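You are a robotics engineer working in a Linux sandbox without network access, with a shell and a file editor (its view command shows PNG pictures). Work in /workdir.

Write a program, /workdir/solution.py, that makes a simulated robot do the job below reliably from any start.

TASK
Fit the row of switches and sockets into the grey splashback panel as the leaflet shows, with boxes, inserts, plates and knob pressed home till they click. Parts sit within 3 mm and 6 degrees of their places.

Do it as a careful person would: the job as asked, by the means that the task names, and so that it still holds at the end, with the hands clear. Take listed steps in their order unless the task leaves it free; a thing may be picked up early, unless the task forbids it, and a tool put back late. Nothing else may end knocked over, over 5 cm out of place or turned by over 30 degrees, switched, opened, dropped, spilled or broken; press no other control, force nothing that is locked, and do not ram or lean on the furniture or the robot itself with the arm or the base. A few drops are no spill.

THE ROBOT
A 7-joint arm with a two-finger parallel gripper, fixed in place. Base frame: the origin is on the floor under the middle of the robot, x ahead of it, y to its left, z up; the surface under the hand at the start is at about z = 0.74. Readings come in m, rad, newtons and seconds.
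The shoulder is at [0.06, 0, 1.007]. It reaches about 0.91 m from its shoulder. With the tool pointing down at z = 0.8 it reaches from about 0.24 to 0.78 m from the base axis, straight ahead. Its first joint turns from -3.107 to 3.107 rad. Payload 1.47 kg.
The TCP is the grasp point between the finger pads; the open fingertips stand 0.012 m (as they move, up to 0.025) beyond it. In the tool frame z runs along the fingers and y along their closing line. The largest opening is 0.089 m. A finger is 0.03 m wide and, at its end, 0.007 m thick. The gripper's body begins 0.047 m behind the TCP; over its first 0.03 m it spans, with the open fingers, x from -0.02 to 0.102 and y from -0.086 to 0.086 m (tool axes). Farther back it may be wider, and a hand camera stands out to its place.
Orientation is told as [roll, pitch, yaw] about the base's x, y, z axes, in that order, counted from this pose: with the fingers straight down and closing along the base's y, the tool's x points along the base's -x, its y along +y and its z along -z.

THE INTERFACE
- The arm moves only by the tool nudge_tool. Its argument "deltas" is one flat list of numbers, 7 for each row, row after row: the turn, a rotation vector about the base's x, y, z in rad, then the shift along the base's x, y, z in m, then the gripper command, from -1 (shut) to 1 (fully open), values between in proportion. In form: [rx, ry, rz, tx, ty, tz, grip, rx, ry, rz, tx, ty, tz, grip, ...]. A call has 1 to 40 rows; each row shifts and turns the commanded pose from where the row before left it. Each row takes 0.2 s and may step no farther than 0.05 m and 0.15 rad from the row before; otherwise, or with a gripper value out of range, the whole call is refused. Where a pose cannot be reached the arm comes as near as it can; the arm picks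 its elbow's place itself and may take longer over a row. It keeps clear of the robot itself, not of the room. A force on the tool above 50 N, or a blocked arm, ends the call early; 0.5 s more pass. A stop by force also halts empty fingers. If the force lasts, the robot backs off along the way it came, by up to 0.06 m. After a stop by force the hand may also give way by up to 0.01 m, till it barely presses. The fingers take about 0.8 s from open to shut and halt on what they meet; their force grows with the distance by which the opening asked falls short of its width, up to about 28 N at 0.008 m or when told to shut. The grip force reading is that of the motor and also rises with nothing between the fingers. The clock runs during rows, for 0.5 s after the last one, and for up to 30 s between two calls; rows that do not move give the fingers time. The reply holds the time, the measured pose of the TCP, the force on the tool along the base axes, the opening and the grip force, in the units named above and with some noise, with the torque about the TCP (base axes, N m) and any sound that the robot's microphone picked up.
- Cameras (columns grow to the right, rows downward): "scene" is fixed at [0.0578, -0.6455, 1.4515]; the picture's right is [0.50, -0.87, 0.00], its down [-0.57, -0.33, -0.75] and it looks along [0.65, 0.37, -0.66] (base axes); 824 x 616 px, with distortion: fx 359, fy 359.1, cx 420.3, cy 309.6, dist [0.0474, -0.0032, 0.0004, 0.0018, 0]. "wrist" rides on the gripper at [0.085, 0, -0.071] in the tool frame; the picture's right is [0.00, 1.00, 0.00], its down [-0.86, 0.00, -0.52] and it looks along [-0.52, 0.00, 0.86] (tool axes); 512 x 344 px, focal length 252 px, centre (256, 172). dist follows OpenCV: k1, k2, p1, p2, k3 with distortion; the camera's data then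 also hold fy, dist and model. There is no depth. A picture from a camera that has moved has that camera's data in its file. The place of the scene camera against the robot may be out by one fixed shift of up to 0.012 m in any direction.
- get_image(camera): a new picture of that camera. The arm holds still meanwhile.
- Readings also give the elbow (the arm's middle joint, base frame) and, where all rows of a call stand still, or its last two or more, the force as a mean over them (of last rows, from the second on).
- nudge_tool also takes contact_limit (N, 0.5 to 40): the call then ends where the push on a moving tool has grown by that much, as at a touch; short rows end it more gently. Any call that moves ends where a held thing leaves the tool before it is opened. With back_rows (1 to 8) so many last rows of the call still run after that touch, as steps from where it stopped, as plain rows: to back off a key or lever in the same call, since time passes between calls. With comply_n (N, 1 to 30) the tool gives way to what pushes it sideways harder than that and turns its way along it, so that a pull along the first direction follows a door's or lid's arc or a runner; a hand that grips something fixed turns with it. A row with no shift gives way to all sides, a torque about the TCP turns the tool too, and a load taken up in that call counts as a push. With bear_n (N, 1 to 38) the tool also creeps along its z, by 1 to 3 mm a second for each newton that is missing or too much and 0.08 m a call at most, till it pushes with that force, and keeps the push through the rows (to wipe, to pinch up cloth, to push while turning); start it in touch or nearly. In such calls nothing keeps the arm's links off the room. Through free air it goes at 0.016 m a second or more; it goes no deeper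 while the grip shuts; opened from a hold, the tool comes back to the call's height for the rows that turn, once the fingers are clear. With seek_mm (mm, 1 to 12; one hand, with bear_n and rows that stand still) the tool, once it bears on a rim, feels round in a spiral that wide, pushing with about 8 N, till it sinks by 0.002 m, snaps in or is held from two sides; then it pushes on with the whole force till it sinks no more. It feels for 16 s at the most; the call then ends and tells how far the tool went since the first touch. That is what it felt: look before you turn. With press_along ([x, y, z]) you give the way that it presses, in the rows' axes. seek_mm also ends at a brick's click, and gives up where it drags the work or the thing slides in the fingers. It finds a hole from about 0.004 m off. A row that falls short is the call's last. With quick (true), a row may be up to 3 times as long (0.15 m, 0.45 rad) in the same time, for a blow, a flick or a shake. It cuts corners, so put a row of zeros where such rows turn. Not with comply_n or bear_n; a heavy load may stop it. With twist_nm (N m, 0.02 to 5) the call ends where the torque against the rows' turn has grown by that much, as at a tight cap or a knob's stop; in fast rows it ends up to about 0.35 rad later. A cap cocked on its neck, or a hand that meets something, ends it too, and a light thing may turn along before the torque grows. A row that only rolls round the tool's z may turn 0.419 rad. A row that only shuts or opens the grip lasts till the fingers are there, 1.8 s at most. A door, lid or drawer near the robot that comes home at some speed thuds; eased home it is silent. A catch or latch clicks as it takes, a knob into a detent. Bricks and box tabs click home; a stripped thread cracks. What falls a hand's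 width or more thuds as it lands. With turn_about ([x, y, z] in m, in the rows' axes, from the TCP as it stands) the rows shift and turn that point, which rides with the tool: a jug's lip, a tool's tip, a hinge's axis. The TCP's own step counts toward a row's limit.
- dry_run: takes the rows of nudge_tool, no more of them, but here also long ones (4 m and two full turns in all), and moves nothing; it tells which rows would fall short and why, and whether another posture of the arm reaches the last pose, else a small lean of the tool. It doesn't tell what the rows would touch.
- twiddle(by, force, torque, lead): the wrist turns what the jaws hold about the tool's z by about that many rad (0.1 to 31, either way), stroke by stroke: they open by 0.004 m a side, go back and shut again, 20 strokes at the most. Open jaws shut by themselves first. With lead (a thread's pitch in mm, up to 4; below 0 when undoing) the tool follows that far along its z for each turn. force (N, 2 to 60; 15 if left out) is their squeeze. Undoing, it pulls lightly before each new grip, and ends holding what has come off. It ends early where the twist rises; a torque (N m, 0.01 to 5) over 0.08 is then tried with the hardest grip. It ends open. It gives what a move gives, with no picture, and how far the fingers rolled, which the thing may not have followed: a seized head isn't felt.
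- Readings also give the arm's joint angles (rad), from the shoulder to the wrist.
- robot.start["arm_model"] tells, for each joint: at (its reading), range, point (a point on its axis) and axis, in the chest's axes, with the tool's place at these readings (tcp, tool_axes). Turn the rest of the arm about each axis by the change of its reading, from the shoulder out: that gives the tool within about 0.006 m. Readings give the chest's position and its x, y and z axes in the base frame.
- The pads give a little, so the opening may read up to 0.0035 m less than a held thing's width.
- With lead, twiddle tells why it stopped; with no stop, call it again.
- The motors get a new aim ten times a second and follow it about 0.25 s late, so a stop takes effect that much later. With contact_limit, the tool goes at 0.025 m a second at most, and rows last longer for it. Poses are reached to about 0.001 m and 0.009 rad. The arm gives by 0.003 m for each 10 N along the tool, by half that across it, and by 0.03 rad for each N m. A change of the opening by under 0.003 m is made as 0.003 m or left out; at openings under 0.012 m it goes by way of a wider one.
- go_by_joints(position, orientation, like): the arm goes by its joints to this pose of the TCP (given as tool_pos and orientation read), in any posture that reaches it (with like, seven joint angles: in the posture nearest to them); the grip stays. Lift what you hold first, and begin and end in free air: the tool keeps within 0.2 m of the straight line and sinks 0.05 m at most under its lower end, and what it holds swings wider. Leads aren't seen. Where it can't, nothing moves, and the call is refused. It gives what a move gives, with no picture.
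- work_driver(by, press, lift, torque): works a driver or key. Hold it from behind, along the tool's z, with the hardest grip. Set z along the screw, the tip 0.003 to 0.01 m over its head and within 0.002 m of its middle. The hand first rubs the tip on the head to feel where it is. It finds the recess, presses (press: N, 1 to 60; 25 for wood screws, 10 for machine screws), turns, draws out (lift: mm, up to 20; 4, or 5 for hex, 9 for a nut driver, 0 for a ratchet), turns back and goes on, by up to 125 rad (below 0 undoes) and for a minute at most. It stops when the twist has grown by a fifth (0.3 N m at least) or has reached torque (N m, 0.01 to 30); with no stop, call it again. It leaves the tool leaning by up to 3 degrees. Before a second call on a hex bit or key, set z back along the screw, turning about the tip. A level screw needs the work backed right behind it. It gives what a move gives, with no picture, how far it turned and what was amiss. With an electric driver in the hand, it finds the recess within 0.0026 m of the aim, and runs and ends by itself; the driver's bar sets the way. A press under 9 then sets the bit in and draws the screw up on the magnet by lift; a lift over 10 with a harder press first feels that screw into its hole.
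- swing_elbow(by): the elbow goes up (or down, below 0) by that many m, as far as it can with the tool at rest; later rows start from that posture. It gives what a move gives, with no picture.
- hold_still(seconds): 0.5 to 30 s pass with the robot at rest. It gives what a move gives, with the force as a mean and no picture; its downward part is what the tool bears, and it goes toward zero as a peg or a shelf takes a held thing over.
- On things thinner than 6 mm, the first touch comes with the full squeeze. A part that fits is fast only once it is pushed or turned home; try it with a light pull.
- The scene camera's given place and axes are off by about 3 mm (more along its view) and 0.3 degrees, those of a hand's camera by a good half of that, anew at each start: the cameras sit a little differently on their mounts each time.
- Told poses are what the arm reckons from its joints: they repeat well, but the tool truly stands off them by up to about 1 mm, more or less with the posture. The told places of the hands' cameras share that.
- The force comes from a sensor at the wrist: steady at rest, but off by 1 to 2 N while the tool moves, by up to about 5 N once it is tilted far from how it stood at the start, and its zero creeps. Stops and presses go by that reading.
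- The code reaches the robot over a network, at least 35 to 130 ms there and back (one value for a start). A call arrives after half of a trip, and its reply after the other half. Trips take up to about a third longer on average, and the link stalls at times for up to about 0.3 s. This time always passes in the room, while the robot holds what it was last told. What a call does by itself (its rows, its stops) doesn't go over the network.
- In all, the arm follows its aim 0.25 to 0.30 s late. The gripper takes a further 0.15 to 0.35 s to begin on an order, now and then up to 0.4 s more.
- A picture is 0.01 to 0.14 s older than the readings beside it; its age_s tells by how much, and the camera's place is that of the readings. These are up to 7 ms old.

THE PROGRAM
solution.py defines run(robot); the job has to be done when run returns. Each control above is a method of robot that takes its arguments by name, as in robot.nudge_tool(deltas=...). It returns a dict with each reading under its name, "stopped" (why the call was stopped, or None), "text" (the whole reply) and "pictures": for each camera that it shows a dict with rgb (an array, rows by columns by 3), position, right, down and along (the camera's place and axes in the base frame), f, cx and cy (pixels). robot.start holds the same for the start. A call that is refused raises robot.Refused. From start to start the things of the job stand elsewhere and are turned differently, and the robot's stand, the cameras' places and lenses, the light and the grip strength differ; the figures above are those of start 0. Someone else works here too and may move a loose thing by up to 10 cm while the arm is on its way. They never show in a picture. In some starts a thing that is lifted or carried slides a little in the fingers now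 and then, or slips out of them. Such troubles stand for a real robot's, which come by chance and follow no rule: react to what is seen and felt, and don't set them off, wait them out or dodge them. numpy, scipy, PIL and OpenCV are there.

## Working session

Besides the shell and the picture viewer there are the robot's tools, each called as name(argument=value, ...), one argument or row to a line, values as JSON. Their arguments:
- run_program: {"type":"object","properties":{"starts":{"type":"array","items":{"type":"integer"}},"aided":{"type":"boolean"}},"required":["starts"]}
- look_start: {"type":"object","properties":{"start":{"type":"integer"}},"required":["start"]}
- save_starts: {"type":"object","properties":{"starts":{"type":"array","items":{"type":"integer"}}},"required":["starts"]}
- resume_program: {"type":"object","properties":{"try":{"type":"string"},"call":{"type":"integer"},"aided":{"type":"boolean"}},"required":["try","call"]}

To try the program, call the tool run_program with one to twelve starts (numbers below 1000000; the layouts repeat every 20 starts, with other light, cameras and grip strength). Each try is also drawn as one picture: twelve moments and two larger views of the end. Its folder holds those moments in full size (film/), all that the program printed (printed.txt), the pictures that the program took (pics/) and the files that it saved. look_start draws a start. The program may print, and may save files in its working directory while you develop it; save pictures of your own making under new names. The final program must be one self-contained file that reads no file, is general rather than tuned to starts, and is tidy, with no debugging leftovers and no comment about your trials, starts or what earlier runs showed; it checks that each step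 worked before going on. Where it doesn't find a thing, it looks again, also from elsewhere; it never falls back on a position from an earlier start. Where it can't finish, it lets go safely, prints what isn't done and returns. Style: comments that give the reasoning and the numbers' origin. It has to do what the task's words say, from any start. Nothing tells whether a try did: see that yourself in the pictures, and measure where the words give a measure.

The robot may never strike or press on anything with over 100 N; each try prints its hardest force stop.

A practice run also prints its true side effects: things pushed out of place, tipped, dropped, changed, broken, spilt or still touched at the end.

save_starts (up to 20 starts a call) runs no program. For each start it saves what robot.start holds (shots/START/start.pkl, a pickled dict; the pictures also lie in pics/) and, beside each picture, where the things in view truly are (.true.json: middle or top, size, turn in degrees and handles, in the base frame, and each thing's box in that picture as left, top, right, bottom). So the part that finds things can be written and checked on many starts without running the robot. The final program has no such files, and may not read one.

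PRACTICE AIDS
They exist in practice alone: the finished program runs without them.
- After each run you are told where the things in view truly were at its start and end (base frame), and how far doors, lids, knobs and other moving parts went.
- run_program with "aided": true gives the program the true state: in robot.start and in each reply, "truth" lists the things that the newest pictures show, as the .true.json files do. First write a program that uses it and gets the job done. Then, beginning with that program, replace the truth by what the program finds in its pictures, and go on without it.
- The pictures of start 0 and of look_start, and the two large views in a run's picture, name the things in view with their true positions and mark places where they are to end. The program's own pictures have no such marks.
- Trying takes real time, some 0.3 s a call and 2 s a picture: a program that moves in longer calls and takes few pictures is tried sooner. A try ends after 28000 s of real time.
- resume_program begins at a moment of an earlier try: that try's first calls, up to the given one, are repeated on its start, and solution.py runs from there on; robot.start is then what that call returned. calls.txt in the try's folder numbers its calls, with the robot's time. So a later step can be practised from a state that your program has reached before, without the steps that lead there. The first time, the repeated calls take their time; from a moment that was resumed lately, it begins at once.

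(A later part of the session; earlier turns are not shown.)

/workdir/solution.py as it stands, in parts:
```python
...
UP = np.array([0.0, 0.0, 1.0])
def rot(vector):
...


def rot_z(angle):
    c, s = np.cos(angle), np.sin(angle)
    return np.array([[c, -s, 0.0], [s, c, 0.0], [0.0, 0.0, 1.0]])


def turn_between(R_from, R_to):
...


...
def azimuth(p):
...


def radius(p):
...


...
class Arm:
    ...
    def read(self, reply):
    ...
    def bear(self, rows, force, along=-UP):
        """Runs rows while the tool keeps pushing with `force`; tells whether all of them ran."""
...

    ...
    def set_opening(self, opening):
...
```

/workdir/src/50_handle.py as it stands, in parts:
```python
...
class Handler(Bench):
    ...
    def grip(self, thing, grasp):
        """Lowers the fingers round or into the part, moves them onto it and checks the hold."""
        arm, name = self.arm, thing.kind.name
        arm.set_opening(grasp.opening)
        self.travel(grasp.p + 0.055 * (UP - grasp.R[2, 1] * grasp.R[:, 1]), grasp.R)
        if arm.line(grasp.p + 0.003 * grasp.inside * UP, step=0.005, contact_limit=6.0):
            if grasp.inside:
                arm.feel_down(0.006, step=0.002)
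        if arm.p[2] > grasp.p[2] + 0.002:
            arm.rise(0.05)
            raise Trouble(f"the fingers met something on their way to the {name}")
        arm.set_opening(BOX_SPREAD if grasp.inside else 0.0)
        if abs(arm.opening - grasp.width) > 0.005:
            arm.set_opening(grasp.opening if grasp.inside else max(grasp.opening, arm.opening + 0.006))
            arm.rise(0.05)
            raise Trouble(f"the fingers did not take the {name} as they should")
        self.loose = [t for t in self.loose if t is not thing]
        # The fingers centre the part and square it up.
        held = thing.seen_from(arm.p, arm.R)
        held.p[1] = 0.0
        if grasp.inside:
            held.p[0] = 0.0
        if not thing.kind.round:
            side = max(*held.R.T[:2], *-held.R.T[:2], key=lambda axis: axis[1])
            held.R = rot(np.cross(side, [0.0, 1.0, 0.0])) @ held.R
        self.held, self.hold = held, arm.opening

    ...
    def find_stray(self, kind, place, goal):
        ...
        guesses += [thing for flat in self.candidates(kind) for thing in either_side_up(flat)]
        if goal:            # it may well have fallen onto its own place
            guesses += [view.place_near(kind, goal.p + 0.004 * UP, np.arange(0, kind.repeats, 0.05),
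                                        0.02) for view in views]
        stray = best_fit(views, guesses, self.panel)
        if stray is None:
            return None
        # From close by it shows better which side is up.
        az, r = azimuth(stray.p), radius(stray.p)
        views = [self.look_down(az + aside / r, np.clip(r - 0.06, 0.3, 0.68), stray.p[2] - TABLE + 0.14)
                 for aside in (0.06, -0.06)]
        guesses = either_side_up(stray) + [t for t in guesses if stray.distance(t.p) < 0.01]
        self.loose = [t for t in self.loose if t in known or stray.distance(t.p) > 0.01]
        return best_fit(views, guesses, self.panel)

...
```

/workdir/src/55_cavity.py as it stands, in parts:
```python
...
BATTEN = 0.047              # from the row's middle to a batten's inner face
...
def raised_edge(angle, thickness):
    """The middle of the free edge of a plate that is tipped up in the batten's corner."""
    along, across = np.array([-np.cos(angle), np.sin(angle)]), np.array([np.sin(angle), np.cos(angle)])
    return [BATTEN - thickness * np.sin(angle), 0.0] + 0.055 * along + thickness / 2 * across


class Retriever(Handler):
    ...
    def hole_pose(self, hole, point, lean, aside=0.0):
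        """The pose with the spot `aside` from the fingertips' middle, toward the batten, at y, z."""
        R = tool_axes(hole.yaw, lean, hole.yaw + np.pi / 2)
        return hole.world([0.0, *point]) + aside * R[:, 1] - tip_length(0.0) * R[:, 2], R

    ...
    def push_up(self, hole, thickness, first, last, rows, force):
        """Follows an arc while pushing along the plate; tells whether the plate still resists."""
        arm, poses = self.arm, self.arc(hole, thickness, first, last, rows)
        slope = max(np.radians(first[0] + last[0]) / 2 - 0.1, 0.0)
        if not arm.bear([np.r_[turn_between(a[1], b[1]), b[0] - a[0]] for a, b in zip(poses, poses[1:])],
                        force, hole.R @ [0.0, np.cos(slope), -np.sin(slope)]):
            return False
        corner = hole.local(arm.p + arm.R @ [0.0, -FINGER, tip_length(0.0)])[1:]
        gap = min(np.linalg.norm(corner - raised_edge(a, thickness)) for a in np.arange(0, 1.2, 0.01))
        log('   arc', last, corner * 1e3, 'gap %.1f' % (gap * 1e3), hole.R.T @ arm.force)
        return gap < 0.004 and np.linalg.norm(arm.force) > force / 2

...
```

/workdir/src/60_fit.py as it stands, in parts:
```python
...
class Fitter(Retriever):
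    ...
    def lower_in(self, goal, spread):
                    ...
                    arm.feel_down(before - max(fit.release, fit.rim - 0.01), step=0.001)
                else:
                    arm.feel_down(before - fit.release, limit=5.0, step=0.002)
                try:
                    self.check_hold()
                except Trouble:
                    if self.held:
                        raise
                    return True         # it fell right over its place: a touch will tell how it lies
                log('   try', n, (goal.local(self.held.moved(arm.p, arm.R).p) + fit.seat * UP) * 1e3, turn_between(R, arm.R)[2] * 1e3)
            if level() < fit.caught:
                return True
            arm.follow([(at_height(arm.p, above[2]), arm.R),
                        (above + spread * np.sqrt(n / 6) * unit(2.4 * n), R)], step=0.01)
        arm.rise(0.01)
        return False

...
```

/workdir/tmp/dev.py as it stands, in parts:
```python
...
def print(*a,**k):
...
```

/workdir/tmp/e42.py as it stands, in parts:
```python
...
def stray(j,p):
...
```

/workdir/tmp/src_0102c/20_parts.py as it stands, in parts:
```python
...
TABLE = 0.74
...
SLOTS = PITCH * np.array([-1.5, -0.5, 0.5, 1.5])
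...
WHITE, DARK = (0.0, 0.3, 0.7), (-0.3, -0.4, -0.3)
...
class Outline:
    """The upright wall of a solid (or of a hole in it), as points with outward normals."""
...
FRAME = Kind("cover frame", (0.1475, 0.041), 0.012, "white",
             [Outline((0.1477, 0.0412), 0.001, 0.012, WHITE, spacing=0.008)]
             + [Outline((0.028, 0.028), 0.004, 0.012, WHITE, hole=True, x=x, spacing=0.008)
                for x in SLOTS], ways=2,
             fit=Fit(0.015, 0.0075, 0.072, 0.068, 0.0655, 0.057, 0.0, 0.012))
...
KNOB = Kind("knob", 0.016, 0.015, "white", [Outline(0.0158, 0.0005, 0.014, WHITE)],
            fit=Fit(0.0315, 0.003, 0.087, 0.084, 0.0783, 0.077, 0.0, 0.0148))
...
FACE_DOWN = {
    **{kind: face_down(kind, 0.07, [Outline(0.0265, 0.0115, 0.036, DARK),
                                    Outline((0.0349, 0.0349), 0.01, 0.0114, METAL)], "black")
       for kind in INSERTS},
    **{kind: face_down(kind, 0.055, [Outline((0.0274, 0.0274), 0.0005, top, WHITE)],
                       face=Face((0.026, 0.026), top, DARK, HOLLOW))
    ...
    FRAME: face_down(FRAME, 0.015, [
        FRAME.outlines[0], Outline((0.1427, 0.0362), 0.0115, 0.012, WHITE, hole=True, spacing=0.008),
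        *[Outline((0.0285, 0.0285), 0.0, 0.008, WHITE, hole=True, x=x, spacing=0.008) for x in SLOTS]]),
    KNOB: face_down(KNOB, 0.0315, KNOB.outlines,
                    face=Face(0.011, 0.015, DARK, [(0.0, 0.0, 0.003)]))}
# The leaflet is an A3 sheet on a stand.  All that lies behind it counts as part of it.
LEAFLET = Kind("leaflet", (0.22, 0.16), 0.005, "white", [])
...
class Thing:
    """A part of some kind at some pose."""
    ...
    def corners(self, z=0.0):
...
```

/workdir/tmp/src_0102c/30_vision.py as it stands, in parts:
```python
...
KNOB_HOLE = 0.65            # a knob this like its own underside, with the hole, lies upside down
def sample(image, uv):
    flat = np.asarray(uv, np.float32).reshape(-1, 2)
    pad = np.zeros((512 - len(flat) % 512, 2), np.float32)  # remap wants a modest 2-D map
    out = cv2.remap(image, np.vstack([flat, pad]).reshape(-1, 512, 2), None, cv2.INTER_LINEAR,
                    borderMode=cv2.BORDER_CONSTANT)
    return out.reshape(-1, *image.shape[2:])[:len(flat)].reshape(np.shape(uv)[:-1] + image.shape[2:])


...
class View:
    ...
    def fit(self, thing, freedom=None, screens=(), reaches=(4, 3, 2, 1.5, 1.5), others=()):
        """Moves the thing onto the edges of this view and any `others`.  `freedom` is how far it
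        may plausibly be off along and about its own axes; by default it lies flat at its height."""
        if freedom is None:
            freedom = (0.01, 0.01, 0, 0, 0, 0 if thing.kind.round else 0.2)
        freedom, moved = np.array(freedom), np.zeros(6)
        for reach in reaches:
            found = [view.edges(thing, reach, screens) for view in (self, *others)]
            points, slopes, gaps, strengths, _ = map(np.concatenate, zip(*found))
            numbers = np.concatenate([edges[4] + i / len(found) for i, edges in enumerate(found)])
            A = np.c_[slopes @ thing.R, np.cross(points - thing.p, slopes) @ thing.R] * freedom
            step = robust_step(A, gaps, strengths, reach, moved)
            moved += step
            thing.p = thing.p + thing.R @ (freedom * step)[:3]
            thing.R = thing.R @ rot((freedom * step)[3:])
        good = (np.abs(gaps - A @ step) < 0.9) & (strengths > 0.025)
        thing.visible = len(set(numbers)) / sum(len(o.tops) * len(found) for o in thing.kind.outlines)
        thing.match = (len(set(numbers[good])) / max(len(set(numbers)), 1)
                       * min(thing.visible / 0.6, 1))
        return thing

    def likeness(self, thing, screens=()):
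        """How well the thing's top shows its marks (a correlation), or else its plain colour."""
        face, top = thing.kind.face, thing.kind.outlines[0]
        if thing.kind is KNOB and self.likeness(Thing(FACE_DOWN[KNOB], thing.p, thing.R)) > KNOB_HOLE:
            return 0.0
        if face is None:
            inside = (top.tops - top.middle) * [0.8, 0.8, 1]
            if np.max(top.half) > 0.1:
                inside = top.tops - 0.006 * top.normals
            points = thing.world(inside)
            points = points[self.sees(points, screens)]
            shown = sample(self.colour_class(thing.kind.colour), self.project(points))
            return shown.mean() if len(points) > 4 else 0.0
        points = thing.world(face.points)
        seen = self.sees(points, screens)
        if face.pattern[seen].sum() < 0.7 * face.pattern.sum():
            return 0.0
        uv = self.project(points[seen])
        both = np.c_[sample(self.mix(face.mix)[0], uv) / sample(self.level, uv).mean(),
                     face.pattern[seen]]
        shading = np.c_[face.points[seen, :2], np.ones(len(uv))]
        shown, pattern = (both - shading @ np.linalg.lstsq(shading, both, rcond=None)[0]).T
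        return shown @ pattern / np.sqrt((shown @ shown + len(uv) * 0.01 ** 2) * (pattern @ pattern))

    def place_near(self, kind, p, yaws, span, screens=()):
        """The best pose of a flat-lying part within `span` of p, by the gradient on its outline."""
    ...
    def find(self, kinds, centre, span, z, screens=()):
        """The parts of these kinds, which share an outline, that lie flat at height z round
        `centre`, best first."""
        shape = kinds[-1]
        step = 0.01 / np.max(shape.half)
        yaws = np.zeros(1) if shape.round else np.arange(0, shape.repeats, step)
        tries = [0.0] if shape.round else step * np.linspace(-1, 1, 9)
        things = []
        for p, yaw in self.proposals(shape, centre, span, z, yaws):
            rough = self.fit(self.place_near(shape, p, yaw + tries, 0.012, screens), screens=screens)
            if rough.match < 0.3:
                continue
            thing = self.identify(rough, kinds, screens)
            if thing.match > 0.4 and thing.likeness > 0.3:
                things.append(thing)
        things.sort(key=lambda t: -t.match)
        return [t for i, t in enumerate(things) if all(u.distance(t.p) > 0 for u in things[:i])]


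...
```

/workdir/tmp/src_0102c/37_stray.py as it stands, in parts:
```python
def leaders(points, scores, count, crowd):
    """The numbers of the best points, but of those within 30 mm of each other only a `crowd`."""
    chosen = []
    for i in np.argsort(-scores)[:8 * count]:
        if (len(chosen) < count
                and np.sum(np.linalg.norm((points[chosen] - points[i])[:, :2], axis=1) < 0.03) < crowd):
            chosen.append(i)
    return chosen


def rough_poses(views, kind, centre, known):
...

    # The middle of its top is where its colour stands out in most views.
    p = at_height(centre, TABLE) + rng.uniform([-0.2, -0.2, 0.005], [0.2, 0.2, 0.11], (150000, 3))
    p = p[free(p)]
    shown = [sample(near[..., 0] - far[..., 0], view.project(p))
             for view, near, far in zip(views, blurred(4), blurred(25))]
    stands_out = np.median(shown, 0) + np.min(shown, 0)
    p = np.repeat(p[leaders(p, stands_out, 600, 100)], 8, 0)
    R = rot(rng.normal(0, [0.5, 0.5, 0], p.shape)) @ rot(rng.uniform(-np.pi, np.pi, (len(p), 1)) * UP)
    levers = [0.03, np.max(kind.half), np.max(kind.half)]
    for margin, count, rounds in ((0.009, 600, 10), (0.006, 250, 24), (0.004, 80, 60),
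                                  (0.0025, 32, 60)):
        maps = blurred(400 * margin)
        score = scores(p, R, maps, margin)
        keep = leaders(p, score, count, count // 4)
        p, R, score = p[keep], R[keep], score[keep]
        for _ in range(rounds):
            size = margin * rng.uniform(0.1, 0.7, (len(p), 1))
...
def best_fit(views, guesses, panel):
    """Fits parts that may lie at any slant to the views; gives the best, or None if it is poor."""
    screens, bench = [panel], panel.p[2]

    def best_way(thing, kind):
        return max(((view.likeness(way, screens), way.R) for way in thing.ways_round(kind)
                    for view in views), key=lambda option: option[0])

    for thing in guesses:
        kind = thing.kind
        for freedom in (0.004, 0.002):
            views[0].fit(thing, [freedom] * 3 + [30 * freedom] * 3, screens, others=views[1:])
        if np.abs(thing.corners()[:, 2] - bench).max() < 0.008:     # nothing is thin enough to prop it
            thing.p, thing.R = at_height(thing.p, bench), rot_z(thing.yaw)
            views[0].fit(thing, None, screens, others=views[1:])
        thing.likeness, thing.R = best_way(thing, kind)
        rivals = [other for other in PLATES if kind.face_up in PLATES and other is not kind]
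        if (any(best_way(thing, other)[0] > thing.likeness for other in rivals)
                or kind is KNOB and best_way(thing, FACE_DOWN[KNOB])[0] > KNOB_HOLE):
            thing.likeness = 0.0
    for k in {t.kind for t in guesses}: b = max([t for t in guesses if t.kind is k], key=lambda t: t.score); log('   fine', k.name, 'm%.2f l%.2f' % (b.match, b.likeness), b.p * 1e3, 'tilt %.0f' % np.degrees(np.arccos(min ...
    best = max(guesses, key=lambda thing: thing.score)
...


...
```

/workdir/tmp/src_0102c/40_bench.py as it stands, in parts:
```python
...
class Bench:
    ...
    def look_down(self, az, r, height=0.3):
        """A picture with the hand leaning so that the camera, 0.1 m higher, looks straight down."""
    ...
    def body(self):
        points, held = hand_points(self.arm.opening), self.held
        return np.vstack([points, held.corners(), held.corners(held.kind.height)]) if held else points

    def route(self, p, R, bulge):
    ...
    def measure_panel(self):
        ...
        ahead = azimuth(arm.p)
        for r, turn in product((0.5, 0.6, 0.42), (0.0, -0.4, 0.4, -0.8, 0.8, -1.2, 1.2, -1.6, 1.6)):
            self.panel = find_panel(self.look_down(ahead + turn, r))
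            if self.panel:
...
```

```bash
cd /workdir && cp -r src tmp/src_0102d && python3 - <<'P'
def sub(f, a, b):
    s = open('src/'+f).read()
    assert s.count(a) == 1, (f, a, s.count(a))
    open('src/'+f, 'w').write(s.replace(a, b))

sub('20_parts.py', """        FRAME.outlines[0], Outline((0.1427, 0.0362), 0.0115, 0.012, WHITE, hole=True, spacing=0.008),
        *[Outline((0.0285, 0.0285), 0.0, 0.008, WHITE, hole=True, x=x, spacing=0.008) for x in SLOTS]]),
""", """        FRAME.outlines[0],
        Outline((0.1427, 0.0362), 0.0115, 0.012, WHITE, hole=True, spacing=0.008),
        *[Outline((0.0285, 0.0285), 0.0, 0.008, WHITE, hole=True, x=x, spacing=0.008)
          for x in SLOTS]]),
""")
sub('30_vision.py', """    return out.reshape(-1, *image.shape[2:])[:len(flat)].reshape(np.shape(uv)[:-1] + image.shape[2:])
""", """    channels = image.shape[2:]
    return out.reshape(-1, *channels)[:len(flat)].reshape(np.shape(uv)[:-1] + channels)
""")
sub('30_vision.py', """        thing.visible = len(set(numbers)) / sum(len(o.tops) * len(found) for o in thing.kind.outlines)
""", """        total = len(found) * sum(len(outline.tops) for outline in thing.kind.outlines)
        thing.visible = len(set(numbers)) / total
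""")
sub('30_vision.py', """        if thing.kind is KNOB and self.likeness(Thing(FACE_DOWN[KNOB], thing.p, thing.R)) > KNOB_HOLE:
""", """        if (thing.kind is KNOB
                and self.likeness(Thing(FACE_DOWN[KNOB], thing.p, thing.R)) > KNOB_HOLE):
""")
sub('30_vision.py', """        return shown @ pattern / np.sqrt((shown @ shown + len(uv) * 0.01 ** 2) * (pattern @ pattern))
""", """        grain = len(uv) * 0.01 ** 2                         # keeps a blank face from scoring
        return shown @ pattern / np.sqrt((shown @ shown + grain) * (pattern @ pattern))
""")
sub('30_vision.py', """            rough = self.fit(self.place_near(shape, p, yaw + tries, 0.012, screens), screens=screens)
""", """            rough = self.fit(self.place_near(shape, p, yaw + tries, 0.012, screens), None, screens)
""")
sub('37_stray.py', """        if (len(chosen) < count
                and np.sum(np.linalg.norm((points[chosen] - points[i])[:, :2], axis=1) < 0.03) < crowd):
            chosen.append(i)
""", """        if len(chosen) == count:
            break
        if np.sum(np.linalg.norm((points[chosen] - points[i])[:, :2], axis=1) < 0.03) < crowd:
            chosen.append(i)
""")
sub('37_stray.py', """    R = rot(rng.normal(0, [0.5, 0.5, 0], p.shape)) @ rot(rng.uniform(-np.pi, np.pi, (len(p), 1)) * UP)
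""", """    slants = rot(rng.normal(0, [0.5, 0.5, 0], p.shape))
    R = slants @ rot(rng.uniform(-np.pi, np.pi, (len(p), 1)) * UP)
""")
sub('37_stray.py', """        if np.abs(thing.corners()[:, 2] - bench).max() < 0.008:     # nothing is thin enough to prop it
""", """        if np.abs(thing.corners()[:, 2] - bench).max() < 0.008:     # no prop is as thin as that
""")
sub('40_bench.py', """        return np.vstack([points, held.corners(), held.corners(held.kind.height)]) if held else points
""", """        if held is None:
            return points
        return np.vstack([points, held.corners(), held.corners(held.kind.height)])
""")
sub('40_bench.py', """        for r, turn in product((0.5, 0.6, 0.42), (0.0, -0.4, 0.4, -0.8, 0.8, -1.2, 1.2, -1.6, 1.6)):
""", """        for r, turn in product((0.5, 0.6, 0.42), (0.0, -0.4, 0.4, -0.8, 0.8, -1.2, 1.2, -1.6, 1.6)):
""")
sub('50_handle.py', """            arm.set_opening(grasp.opening if grasp.inside else max(grasp.opening, arm.opening + 0.006))
""", """            wider = max(grasp.opening, arm.opening + 0.006)
            arm.set_opening(grasp.opening if grasp.inside else wider)
""")
sub('50_handle.py', """        az, r = azimuth(stray.p), radius(stray.p)
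        views = [self.look_down(az + aside / r, np.clip(r - 0.06, 0.3, 0.68), stray.p[2] - TABLE + 0.14)
""", """        az, r, height = azimuth(stray.p), radius(stray.p), stray.p[2] - TABLE + 0.14
        views = [self.look_down(az + aside / r, np.clip(r - 0.06, 0.3, 0.68), height)
""")
sub('55_cavity.py', """    along, across = np.array([-np.cos(angle), np.sin(angle)]), np.array([np.sin(angle), np.cos(angle)])
    return [BATTEN - thickness * np.sin(angle), 0.0] + 0.055 * along + thickness / 2 * across
""", """    c, s = np.cos(angle), np.sin(angle)
    along, across = np.array([-c, s]), np.array([s, c])
    return [BATTEN - thickness * s, 0.0] + 0.055 * along + thickness / 2 * across
""")
sub('55_cavity.py', """The pose with the spot `aside` from the fingertips' middle, toward the batten, at y, z.""",
    """The pose that brings the spot `aside` of the fingertips (toward the batten) to y, z.""")
sub('55_cavity.py', """        if not arm.bear([np.r_[turn_between(a[1], b[1]), b[0] - a[0]] for a, b in zip(poses, poses[1:])],
                        force, hole.R @ [0.0, np.cos(slope), -np.sin(slope)]):
""", """        steps = [np.r_[turn_between(a[1], b[1]), b[0] - a[0]] for a, b in zip(poses, poses[1:])]
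        if not arm.bear(steps, force, hole.R @ [0.0, np.cos(slope), -np.sin(slope)]):
""")
sub('55_cavity.py', """        gap = min(np.linalg.norm(corner - raised_edge(a, thickness)) for a in np.arange(0, 1.2, 0.01))
""", """        gap = min(np.linalg.norm(corner - raised_edge(angle, thickness))
                  for angle in np.arange(0, 1.2, 0.01))
""")
sub('60_fit.py', """# it fell right over its place: a touch will tell how it lies""", """# it fell over its place: a touch will tell how it lies""")
P
tmp/final.sh; awk 'length>100 {print FNR": "length": "$0}' solution.py; wc -l solution.py
python3 - <<'P'
# crude unused-name / undefined-name check
import ast,re,builtins,symtable
s=open('/workdir/solution.py').read()
t=ast.parse(s)
defs=set()
for n in ast.walk(t):
    if isinstance(n,(ast.FunctionDef,ast.ClassDef)): defs.add(n.name)
for n in t.body:
    if isinstance(n,ast.Assign):
        for x in ast.walk(n):
            if isinstance(x,ast.Name) and isinstance(x.ctx,ast.Store): defs.add(x.id)
for d in sorted(defs):
    if len(re.findall(r'\b'+re.escape(d)+r'\b',s))<2: print('unused',d)
top=symtable.symtable(s,'s','exec')
g={x.get_name() for x in top.get_symbols() if x.is_assigned() or x.is_imported() or x.is_namespace()}
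def walk(tb):
    for x in tb.get_symbols():
        if x.is_global() and x.is_referenced() and x.get_name() not in g and not hasattr(builtins,x.get_name()): print('undefined',tb.get_name(),x.get_name())
        if tb.get_type()=='function' and x.is_local() and not x.is_referenced() and x.get_name() not in('_','self','.0') and not any(x.get_name() in [y.get_name() for y in c.get_symbols()] for c in tb.get_children()): print('unused local',tb.get_name(),x.get_name())
    for c in tb.get_children(): walk(c)
walk(top)
attrs=set(re.findall(r'self\.(\w+)',s))
for a in sorted(attrs):
    if len(re.findall(r'\b'+a+r'\b',s))<2: print('attr once',a)
P
python3 -c "import solution; print('imports ok')"
```

```text
1829 solution.py
unused run
unused local hand_points z
unused local rub radius
unused local corners z
unused local __init__ side
unused local fit screens
unused local proposals around
unused local proposals yaw
unused local identify rough
unused local blurred width
unused local free p
unused local either_side_up top
unused local obstacles but
unused local route body
unused local notice gone
unused local set_down spine
unused local find_stray az
unused local find_stray r
unused local find_stray known
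unused local find_stray height
unused local view_into z
unused local arc hole
unused local arc thickness
unused local arc aside
imports ok
```

run_program(
  starts=[340,341,342,343,344,345,346,347,348,349],
)

```text
start 340: the program ran to its end; ended at 127 s after 59 calls; force stops 0; side effects: none; picture: runs/109_start340/film.png
truly, at the start (base frame, m): cover frame middle [0.384, 0.033, 0.746], turned -95.0 degrees; flush box middle [0.519, -0.008, 0.758], turned -122.0 degrees; flush box middle [0.516, 0.375, 0.758], turned 100.0 degrees; flush box middle [0.635, 0.045, 0.758], turned -59.0 degrees; flush box middle [0.413, 0.492, 0.758], turned -12.0 degrees; red light switch insert middle [0.446, -0.273, 0.758], turned -26.0 degrees; blue dimmer insert middle [0.547, -0.537, 0.766], turned -105.0 degrees; black socket insert middle [0.373, -0.502, 0.758], turned 64.0 degrees; green aerial insert middle [0.67, -0.36, 0.758], turned -58.0 degrees; rocker plate middle [0.627, -0.198, 0.748], turned -144.0 degrees; dimmer plate middle [0.603, 0.256, 0.746], turned -2.0 degrees; socket plate middle [0.336, -0.274, 0.748], turned 175.0 degrees; aerial plate middle [0.705, 0.352, 0.748], turned 26.0 degrees; dimmer knob middle [0.478, -0.458, 0.747], turned -111.0 degrees; leaflet middle [0.842, -0.033, 0.873], turned -98.0 degrees
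truly, at the end (base frame, m): cover frame middle [0.384, 0.033, 0.746], turned -95.0 degrees; flush box middle [0.519, -0.008, 0.758], turned -122.0 degrees; flush box middle [0.516, 0.375, 0.758], turned 100.0 degrees; flush box middle [0.635, 0.045, 0.758], turned -59.0 degrees; flush box middle [0.413, 0.492, 0.758], turned -12.0 degrees; red light switch insert middle [0.446, -0.273, 0.758], turned -26.0 degrees; blue dimmer insert middle [0.547, -0.537, 0.766], turned -105.0 degrees; black socket insert middle [0.373, -0.502, 0.758], turned 64.0 degrees; green aerial insert middle [0.67, -0.36, 0.758], turned -58.0 degrees; rocker plate middle [0.627, -0.198, 0.748], turned -144.0 degrees; dimmer plate middle [0.603, 0.256, 0.746], turned -2.0 degrees; socket plate middle [0.336, -0.274, 0.748], turned 175.0 degrees; aerial plate middle [0.705, 0.352, 0.748], turned 26.0 degrees; dimmer knob middle [0.478, -0.458, 0.747], turned -111.0 degrees; leaflet middle [0.842, -0.033, 0.873], turned -98.0 degrees
a box lies under the board, and its flange is wider than the holes
Not fitted: box, box, box, box, red insert, blue insert, black insert, green insert, cover frame, rocker plate, dimmer plate, socket plate, aerial plate, knob

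start 341: the program ran to its end; ended at 747 s after 409 calls; force stops 0; side effects: none; picture: runs/109_start341/film.png
truly, at the start (base frame, m): cover frame middle [0.412, 0.21, 0.746], turned -49.0 degrees; flush box middle [0.472, 0.493, 0.758], turned 139.0 degrees; flush box middle [0.121, 0.448, 0.758], turned 28.0 degrees; flush box middle [0.286, 0.511, 0.758], turned -76.0 degrees; flush box middle [0.166, 0.556, 0.758], turned 8.0 degrees; red light switch insert middle [0.594, 0.368, 0.758], turned 33.0 degrees; blue dimmer insert middle [0.552, 0.053, 0.766], turned -146.0 degrees; black socket insert middle [0.661, 0.156, 0.758], turned 3.0 degrees; green aerial insert middle [0.683, -0.056, 0.758], turned -44.0 degrees; rocker plate middle [0.719, 0.268, 0.748], turned 106.0 degrees; dimmer plate middle [0.36, 0.602, 0.746], turned -25.0 degrees; socket plate middle [0.901, 0.075, 0.748], turned -131.0 degrees; aerial plate middle [0.273, 0.679, 0.748], turned -81.0 degrees; dimmer knob middle [0.749, -0.119, 0.747], turned 155.0 degrees
truly, at the end (base frame, m): cover frame middle [0.486, 0.317, 0.803], turned -45.0 degrees; rocker plate middle [0.411, 0.392, 0.812], turned -45.0 degrees; dimmer plate middle [0.461, 0.342, 0.81], turned -45.0 degrees; socket plate middle [0.512, 0.292, 0.812], turned -45.0 degrees; aerial plate middle [0.562, 0.241, 0.812], turned -45.0 degrees; dimmer knob middle [0.461, 0.342, 0.824], turned -150.0 degrees; leaflet middle [0.636, 0.58, 0.873], turned -47.0 degrees
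the fingers did not take the black insert as they should
All parts are fitted.

start 342: the program ran to its end; ended at 882 s after 455 calls; force stops 0; side effects: none; picture: runs/109_start342/film.png
truly, at the start (base frame, m): cover frame middle [0.377, 0.16, 0.746], turned -39.0 degrees; flush box middle [0.219, 0.317, 0.758], turned -40.0 degrees; flush box middle [0.117, 0.376, 0.758], turned -49.0 degrees; flush box middle [0.264, 0.405, 0.758], turned 141.0 degrees; flush box middle [0.176, 0.46, 0.758], turned -25.0 degrees; red light switch insert middle [0.541, -0.053, 0.758], turned 103.0 degrees; blue dimmer insert middle [0.769, -0.045, 0.766], turned 70.0 degrees; black socket insert middle [0.651, 0.287, 0.758], turned 133.0 degrees; green aerial insert middle [0.704, -0.144, 0.758], turned 64.0 degrees; rocker plate middle [0.677, 0.022, 0.748], turned 154.0 degrees; dimmer plate middle [0.258, 0.684, 0.746], turned -119.0 degrees; socket plate middle [0.609, 0.127, 0.748], turned 0.0 degrees; aerial plate middle [0.263, 0.563, 0.748], turned -65.0 degrees; dimmer knob middle [0.718, 0.127, 0.747], turned 150.0 degrees
truly, at the end (base frame, m): cover frame middle [0.451, 0.281, 0.803], turned -45.0 degrees; rocker plate middle [0.376, 0.357, 0.812], turned -45.0 degrees; dimmer plate middle [0.426, 0.307, 0.81], turned -135.0 degrees; socket plate middle [0.476, 0.256, 0.812], turned -45.0 degrees; aerial plate middle [0.526, 0.206, 0.812], turned -45.0 degrees; dimmer knob middle [0.426, 0.307, 0.824], turned -169.0 degrees; leaflet middle [0.69, 0.492, 0.873], turned -42.0 degrees
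the fingers did not take the knob as they should
All parts are fitted.

start 343: the program ran to its end; ended at 722 s after 389 calls; force stops 0; side effects: none; picture: runs/109_start343/film.png
truly, at the start (base frame, m): cover frame middle [0.306, 0.281, 0.746], turned -47.0 degrees; flush box middle [0.141, 0.434, 0.758], turned -90.0 degrees; flush box middle [0.002, 0.585, 0.758], turned 70.0 degrees; flush box middle [0.466, 0.51, 0.758], turned 39.0 degrees; flush box middle [0.241, 0.59, 0.758], turned -12.0 degrees; red light switch insert middle [0.662, -0.072, 0.758], turned 21.0 degrees; blue dimmer insert middle [0.508, 0.109, 0.766], turned -76.0 degrees; black socket insert middle [0.64, 0.169, 0.758], turned 170.0 degrees; green aerial insert middle [0.588, 0.03, 0.758], turned -33.0 degrees; rocker plate middle [0.641, 0.336, 0.748], turned 172.0 degrees; dimmer plate middle [0.389, 0.571, 0.746], turned 13.0 degrees; socket plate middle [0.788, 0.319, 0.748], turned -166.0 degrees; aerial plate middle [0.332, 0.661, 0.748], turned 28.0 degrees; dimmer knob middle [0.727, 0.012, 0.747], turned -178.0 degrees
truly, at the end (base frame, m): cover frame middle [0.451, 0.353, 0.803], turned -45.0 degrees; red light switch insert middle [0.376, 0.427, 0.793], turned 135.0 degrees; rocker plate middle [0.376, 0.427, 0.812], turned -45.0 degrees; dimmer plate middle [0.426, 0.377, 0.81], turned -45.0 degrees; socket plate middle [0.476, 0.327, 0.812], turned 135.0 degrees; aerial plate middle [0.526, 0.277, 0.812], turned -45.0 degrees; dimmer knob middle [0.426, 0.377, 0.824], turned -134.0 degrees; leaflet middle [0.619, 0.603, 0.873], turned -49.0 degrees
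All parts are fitted.

start 344: the program ran to its end; ended at 711 s after 415 calls; force stops 0; side effects: none; picture: runs/109_start344/film.png
truly, at the start (base frame, m): cover frame middle [0.309, 0.232, 0.746], turned -44.0 degrees; flush box middle [0.431, 0.452, 0.758], turned 41.0 degrees; flush box middle [0.006, 0.522, 0.758], turned 167.0 degrees; flush box middle [0.228, 0.567, 0.758], turned -75.0 degrees; flush box middle [0.103, 0.44, 0.758], turned 126.0 degrees; red light switch insert middle [0.478, 0.082, 0.758], turned -19.0 degrees; blue dimmer insert middle [0.524, 0.37, 0.766], turned -62.0 degrees; black socket insert middle [0.749, 0.044, 0.758], turned 39.0 degrees; green aerial insert middle [0.536, -0.021, 0.758], turned -94.0 degrees; rocker plate middle [0.644, 0.102, 0.748], turned -32.0 degrees; dimmer plate middle [0.379, 0.545, 0.746], turned -37.0 degrees; socket plate middle [0.7, 0.187, 0.748], turned -150.0 degrees; aerial plate middle [0.179, 0.691, 0.748], turned -104.0 degrees; dimmer knob middle [0.545, 0.235, 0.747], turned -118.0 degrees
truly, at the end (base frame, m): cover frame middle [0.381, 0.352, 0.803], turned -45.0 degrees; rocker plate middle [0.305, 0.427, 0.812], turned -45.0 degrees; dimmer plate middle [0.355, 0.377, 0.81], turned -45.0 degrees; socket plate middle [0.406, 0.327, 0.812], turned -45.0 degrees; aerial plate middle [0.456, 0.277, 0.812], turned 135.0 degrees; dimmer knob middle [0.355, 0.377, 0.824], turned -26.0 degrees; leaflet middle [0.545, 0.644, 0.873], turned -47.0 degrees
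the fingers did not take the box as they should
All parts are fitted.

start 345: the program ran to its end; ended at 767 s after 419 calls; force stops 0; side effects: none; picture: runs/109_start345/film.png
truly, at the start (base frame, m): cover frame middle [0.272, 0.281, 0.746], turned -45.0 degrees; flush box middle [0.057, 0.448, 0.758], turned -92.0 degrees; flush box middle [-0.036, 0.537, 0.758], turned -30.0 degrees; flush box middle [0.416, 0.482, 0.758], turned 136.0 degrees; flush box middle [0.245, 0.546, 0.758], turned -124.0 degrees; red light switch insert middle [0.554, 0.338, 0.758], turned 143.0 degrees; blue dimmer insert middle [0.418, 0.081, 0.766], turned -77.0 degrees; black socket insert middle [0.6, 0.209, 0.758], turned -175.0 degrees; green aerial insert middle [0.496, -0.021, 0.758], turned 69.0 degrees; rocker plate middle [0.735, 0.283, 0.748], turned -133.0 degrees; dimmer plate middle [0.052, 0.635, 0.746], turned -119.0 degrees; socket plate middle [0.749, 0.107, 0.748], turned -151.0 degrees; aerial plate middle [0.213, 0.788, 0.748], turned 4.0 degrees; dimmer knob middle [0.562, 0.038, 0.747], turned -160.0 degrees
truly, at the end (base frame, m): cover frame middle [0.381, 0.352, 0.803], turned -45.0 degrees; rocker plate middle [0.305, 0.427, 0.812], turned -45.0 degrees; dimmer plate middle [0.355, 0.377, 0.81], turned -135.0 degrees; socket plate middle [0.406, 0.327, 0.812], turned -45.0 degrees; aerial plate middle [0.456, 0.277, 0.812], turned -45.0 degrees; dimmer knob middle [0.355, 0.377, 0.824], turned -119.0 degrees; leaflet middle [0.61, 0.592, 0.873], turned -48.0 degrees
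the fingers met something on their way to the cover frame
All parts are fitted.

start 346: the program ran to its end; ended at 793 s after 418 calls; force stops 0; side effects: none; picture: runs/109_start346/film.png
truly, at the start (base frame, m): cover frame middle [0.399, 0.234, 0.746], turned -49.0 degrees; flush box middle [0.192, 0.384, 0.758], turned -128.0 degrees; flush box middle [0.077, 0.542, 0.758], turned 150.0 degrees; flush box middle [0.168, 0.591, 0.758], turned 35.0 degrees; flush box middle [0.277, 0.619, 0.758], turned -140.0 degrees; red light switch insert middle [0.622, 0.406, 0.758], turned -164.0 degrees; blue dimmer insert middle [0.597, 0.056, 0.766], turned -124.0 degrees; black socket insert middle [0.645, 0.156, 0.758], turned 150.0 degrees; green aerial insert middle [0.696, -0.003, 0.758], turned -27.0 degrees; rocker plate middle [0.838, 0.084, 0.748], turned -105.0 degrees; dimmer plate middle [0.37, 0.515, 0.746], turned -120.0 degrees; socket plate middle [0.748, 0.19, 0.748], turned -54.0 degrees; aerial plate middle [0.243, 0.467, 0.748], turned 5.0 degrees; dimmer knob middle [0.777, -0.096, 0.747], turned -150.0 degrees
truly, at the end (base frame, m): cover frame middle [0.487, 0.317, 0.803], turned -45.0 degrees; rocker plate middle [0.411, 0.392, 0.812], turned -45.0 degrees; dimmer plate middle [0.461, 0.342, 0.81], turned 135.0 degrees; socket plate middle [0.512, 0.292, 0.812], turned -45.0 degrees; aerial plate middle [0.562, 0.241, 0.812], turned -45.0 degrees; dimmer knob middle [0.461, 0.342, 0.824], turned -99.0 degrees; leaflet middle [0.698, 0.577, 0.873], turned -41.0 degrees
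All parts are fitted.

start 347: the program ran to its end; ended at 843 s after 471 calls; force stops 0; side effects: none; picture: runs/109_start347/film.png
truly, at the start (base frame, m): cover frame middle [0.437, 0.261, 0.746], turned -48.0 degrees; flush box middle [0.201, 0.443, 0.758], turned -41.0 degrees; flush box middle [0.267, 0.655, 0.758], turned 41.0 degrees; flush box middle [0.497, 0.542, 0.758], turned 49.0 degrees; flush box middle [0.077, 0.603, 0.758], turned 168.0 degrees; red light switch insert middle [0.668, 0.212, 0.758], turned 147.0 degrees; blue dimmer insert middle [0.604, 0.095, 0.766], turned -147.0 degrees; black socket insert middle [0.825, 0.268, 0.758], turned 72.0 degrees; green aerial insert middle [0.856, 0.09, 0.758], turned -105.0 degrees; rocker plate middle [0.726, 0.109, 0.748], turned -18.0 degrees; dimmer plate middle [0.421, 0.655, 0.746], turned -97.0 degrees; socket plate middle [0.789, -0.069, 0.748], turned 4.0 degrees; aerial plate middle [0.279, 0.516, 0.748], turned 3.0 degrees; dimmer knob middle [0.732, 0.005, 0.747], turned -44.0 degrees
truly, at the end (base frame, m): cover frame middle [0.487, 0.388, 0.803], turned -45.0 degrees; rocker plate middle [0.411, 0.463, 0.812], turned -45.0 degrees; dimmer plate middle [0.461, 0.413, 0.81], turned -135.0 degrees; socket plate middle [0.512, 0.362, 0.812], turned 135.0 degrees; aerial plate middle [0.562, 0.312, 0.812], turned -44.0 degrees; dimmer knob middle [0.461, 0.413, 0.824], turned 1.0 degrees; leaflet middle [0.659, 0.666, 0.873], turned -46.0 degrees
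the fingers met something on their way to the red insert
the green insert has slipped out of the fingers
All parts are fitted.

start 348: the program ran to its end; ended at 800 s after 446 calls; force stops 1, the hardest at 50 N; side effects: none; picture: runs/109_start348/film.png
truly, at the start (base frame, m): cover frame middle [0.293, 0.235, 0.746], turned -43.0 degrees; flush box middle [0.076, 0.43, 0.758], turned 96.0 degrees; flush box middle [-0.004, 0.699, 0.758], turned -171.0 degrees; flush box middle [0.247, 0.543, 0.758], turned -151.0 degrees; flush box middle [0.376, 0.506, 0.758], turned -139.0 degrees; red light switch insert middle [0.5, 0.156, 0.758], turned -47.0 degrees; blue dimmer insert middle [0.539, -0.046, 0.766], turned 19.0 degrees; black socket insert middle [0.689, -0.018, 0.758], turned -130.0 degrees; green aerial insert middle [0.729, 0.157, 0.758], turned 82.0 degrees; rocker plate middle [0.481, 0.044, 0.748], turned 105.0 degrees; dimmer plate middle [0.322, 0.618, 0.746], turned -141.0 degrees; socket plate middle [0.637, 0.271, 0.748], turned -144.0 degrees; aerial plate middle [0.173, 0.626, 0.748], turned -33.0 degrees; dimmer knob middle [0.637, 0.125, 0.747], turned -105.0 degrees
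truly, at the end (base frame, m): cover frame middle [0.38, 0.352, 0.803], turned -45.0 degrees; rocker plate middle [0.305, 0.427, 0.812], turned -45.0 degrees; dimmer plate middle [0.355, 0.377, 0.81], turned -135.0 degrees; socket plate middle [0.406, 0.327, 0.812], turned -45.0 degrees; aerial plate middle [0.456, 0.277, 0.812], turned -45.0 degrees; dimmer knob middle [0.355, 0.377, 0.824], turned -71.0 degrees; leaflet middle [0.641, 0.509, 0.873], turned -48.0 degrees
All parts are fitted.

start 349: the program ran to its end; ended at 774 s after 429 calls; force stops 0; side effects: none; picture: runs/109_start349/film.png
truly, at the start (base frame, m): cover frame middle [0.277, 0.226, 0.746], turned -50.0 degrees; flush box middle [0.122, 0.393, 0.758], turned -62.0 degrees; flush box middle [0.181, 0.537, 0.758], turned 121.0 degrees; flush box middle [0.291, 0.766, 0.758], turned -124.0 degrees; flush box middle [0.104, 0.777, 0.758], turned 35.0 degrees; red light switch insert middle [0.523, 0.202, 0.758], turned -119.0 degrees; blue dimmer insert middle [0.623, 0.121, 0.766], turned -132.0 degrees; black socket insert middle [0.747, 0.167, 0.758], turned 109.0 degrees; green aerial insert middle [0.451, 0.055, 0.758], turned -38.0 degrees; rocker plate middle [0.488, 0.457, 0.748], turned -116.0 degrees; dimmer plate middle [0.347, 0.578, 0.746], turned -22.0 degrees; socket plate middle [0.588, 0.33, 0.748], turned 160.0 degrees; aerial plate middle [0.14, 0.662, 0.748], turned 91.0 degrees; dimmer knob middle [0.562, 0.042, 0.747], turned 18.0 degrees
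truly, at the end (base frame, m): cover frame middle [0.345, 0.388, 0.803], turned -45.0 degrees; rocker plate middle [0.27, 0.463, 0.812], turned -45.0 degrees; dimmer plate middle [0.32, 0.413, 0.81], turned -45.0 degrees; socket plate middle [0.37, 0.362, 0.812], turned 135.0 degrees; aerial plate middle [0.42, 0.312, 0.812], turned 135.0 degrees; dimmer knob middle [0.32, 0.413, 0.824], turned 59.0 degrees; leaflet middle [0.55, 0.639, 0.873], turned -47.0 degrees
All parts are fitted.
```

View /workdir/runs/109_start348/film.png

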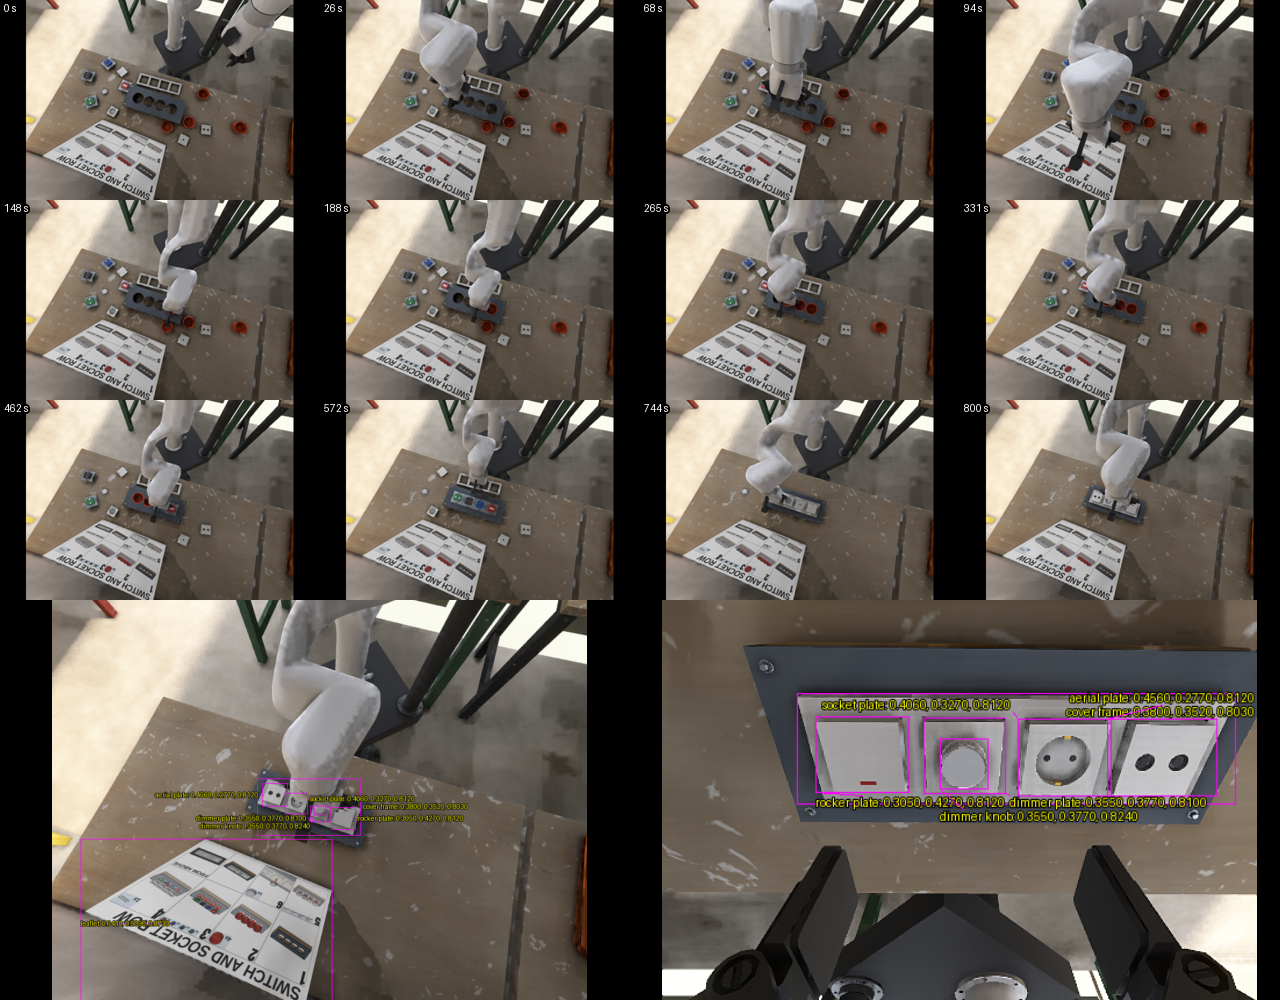

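View /workdir/runs/109_start340/film.png

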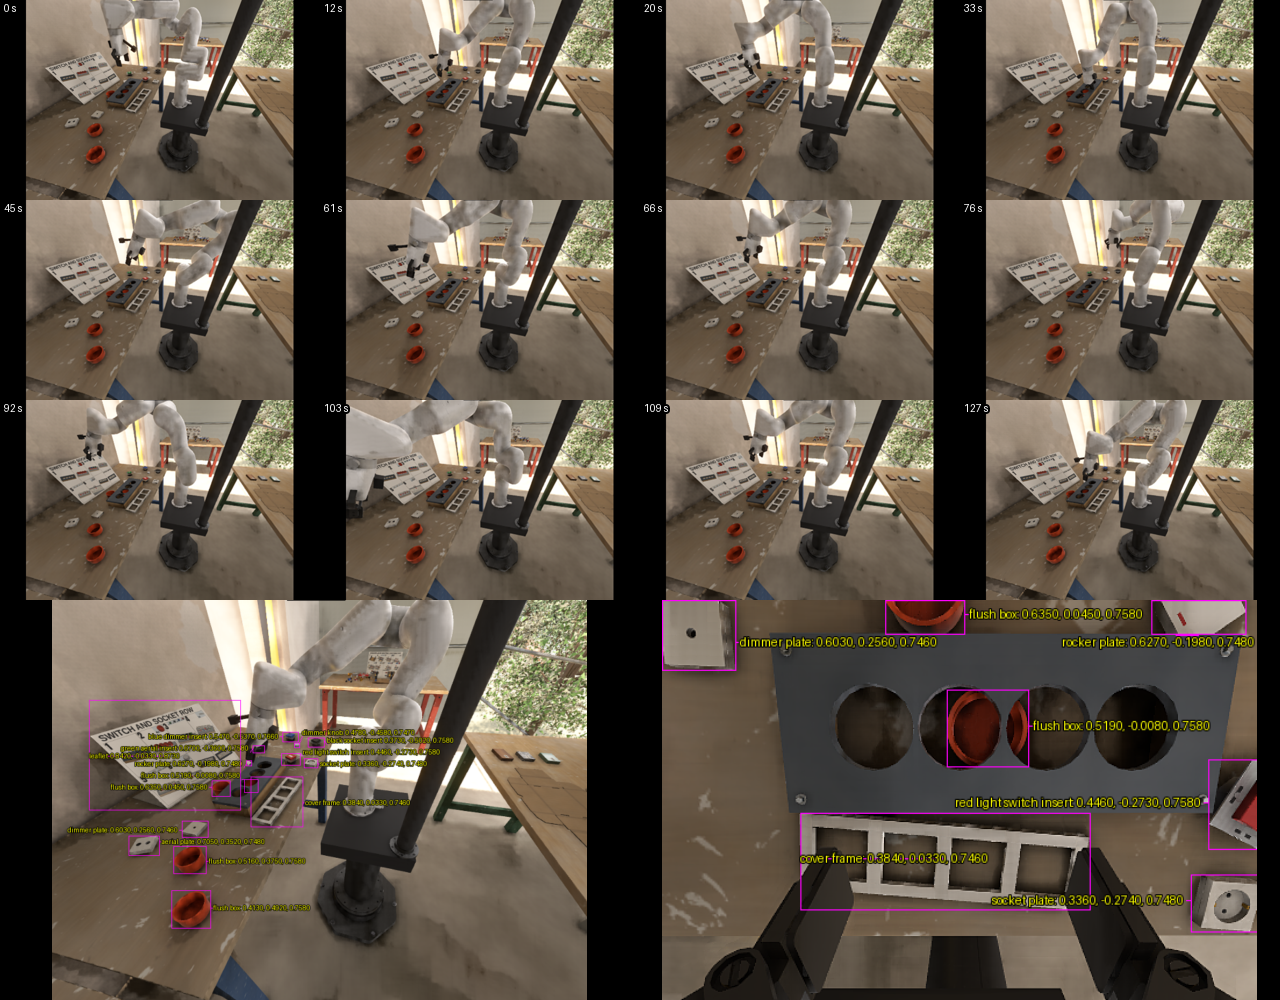

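```bash
cd /workdir && ls runs/109_start348 && head -5 runs/109_start348/calls.txt | cut -c1-300 && grep -n -i -E "force|stop" runs/109_start348/calls.txt | cut -c1-260 | grep -v -i "contact_limit\|touch" | head -20; ls tmp/*leaf* 2>/dev/null
```

```text
calls.txt
film
film.png
pics
printed.txt
solution.py
1 0.8 s nudge_tool
2 3.4 s go_by_joints
3 5.2 s nudge_tool
4 5.3 s get_image
5 8.2 s nudge_tool
```

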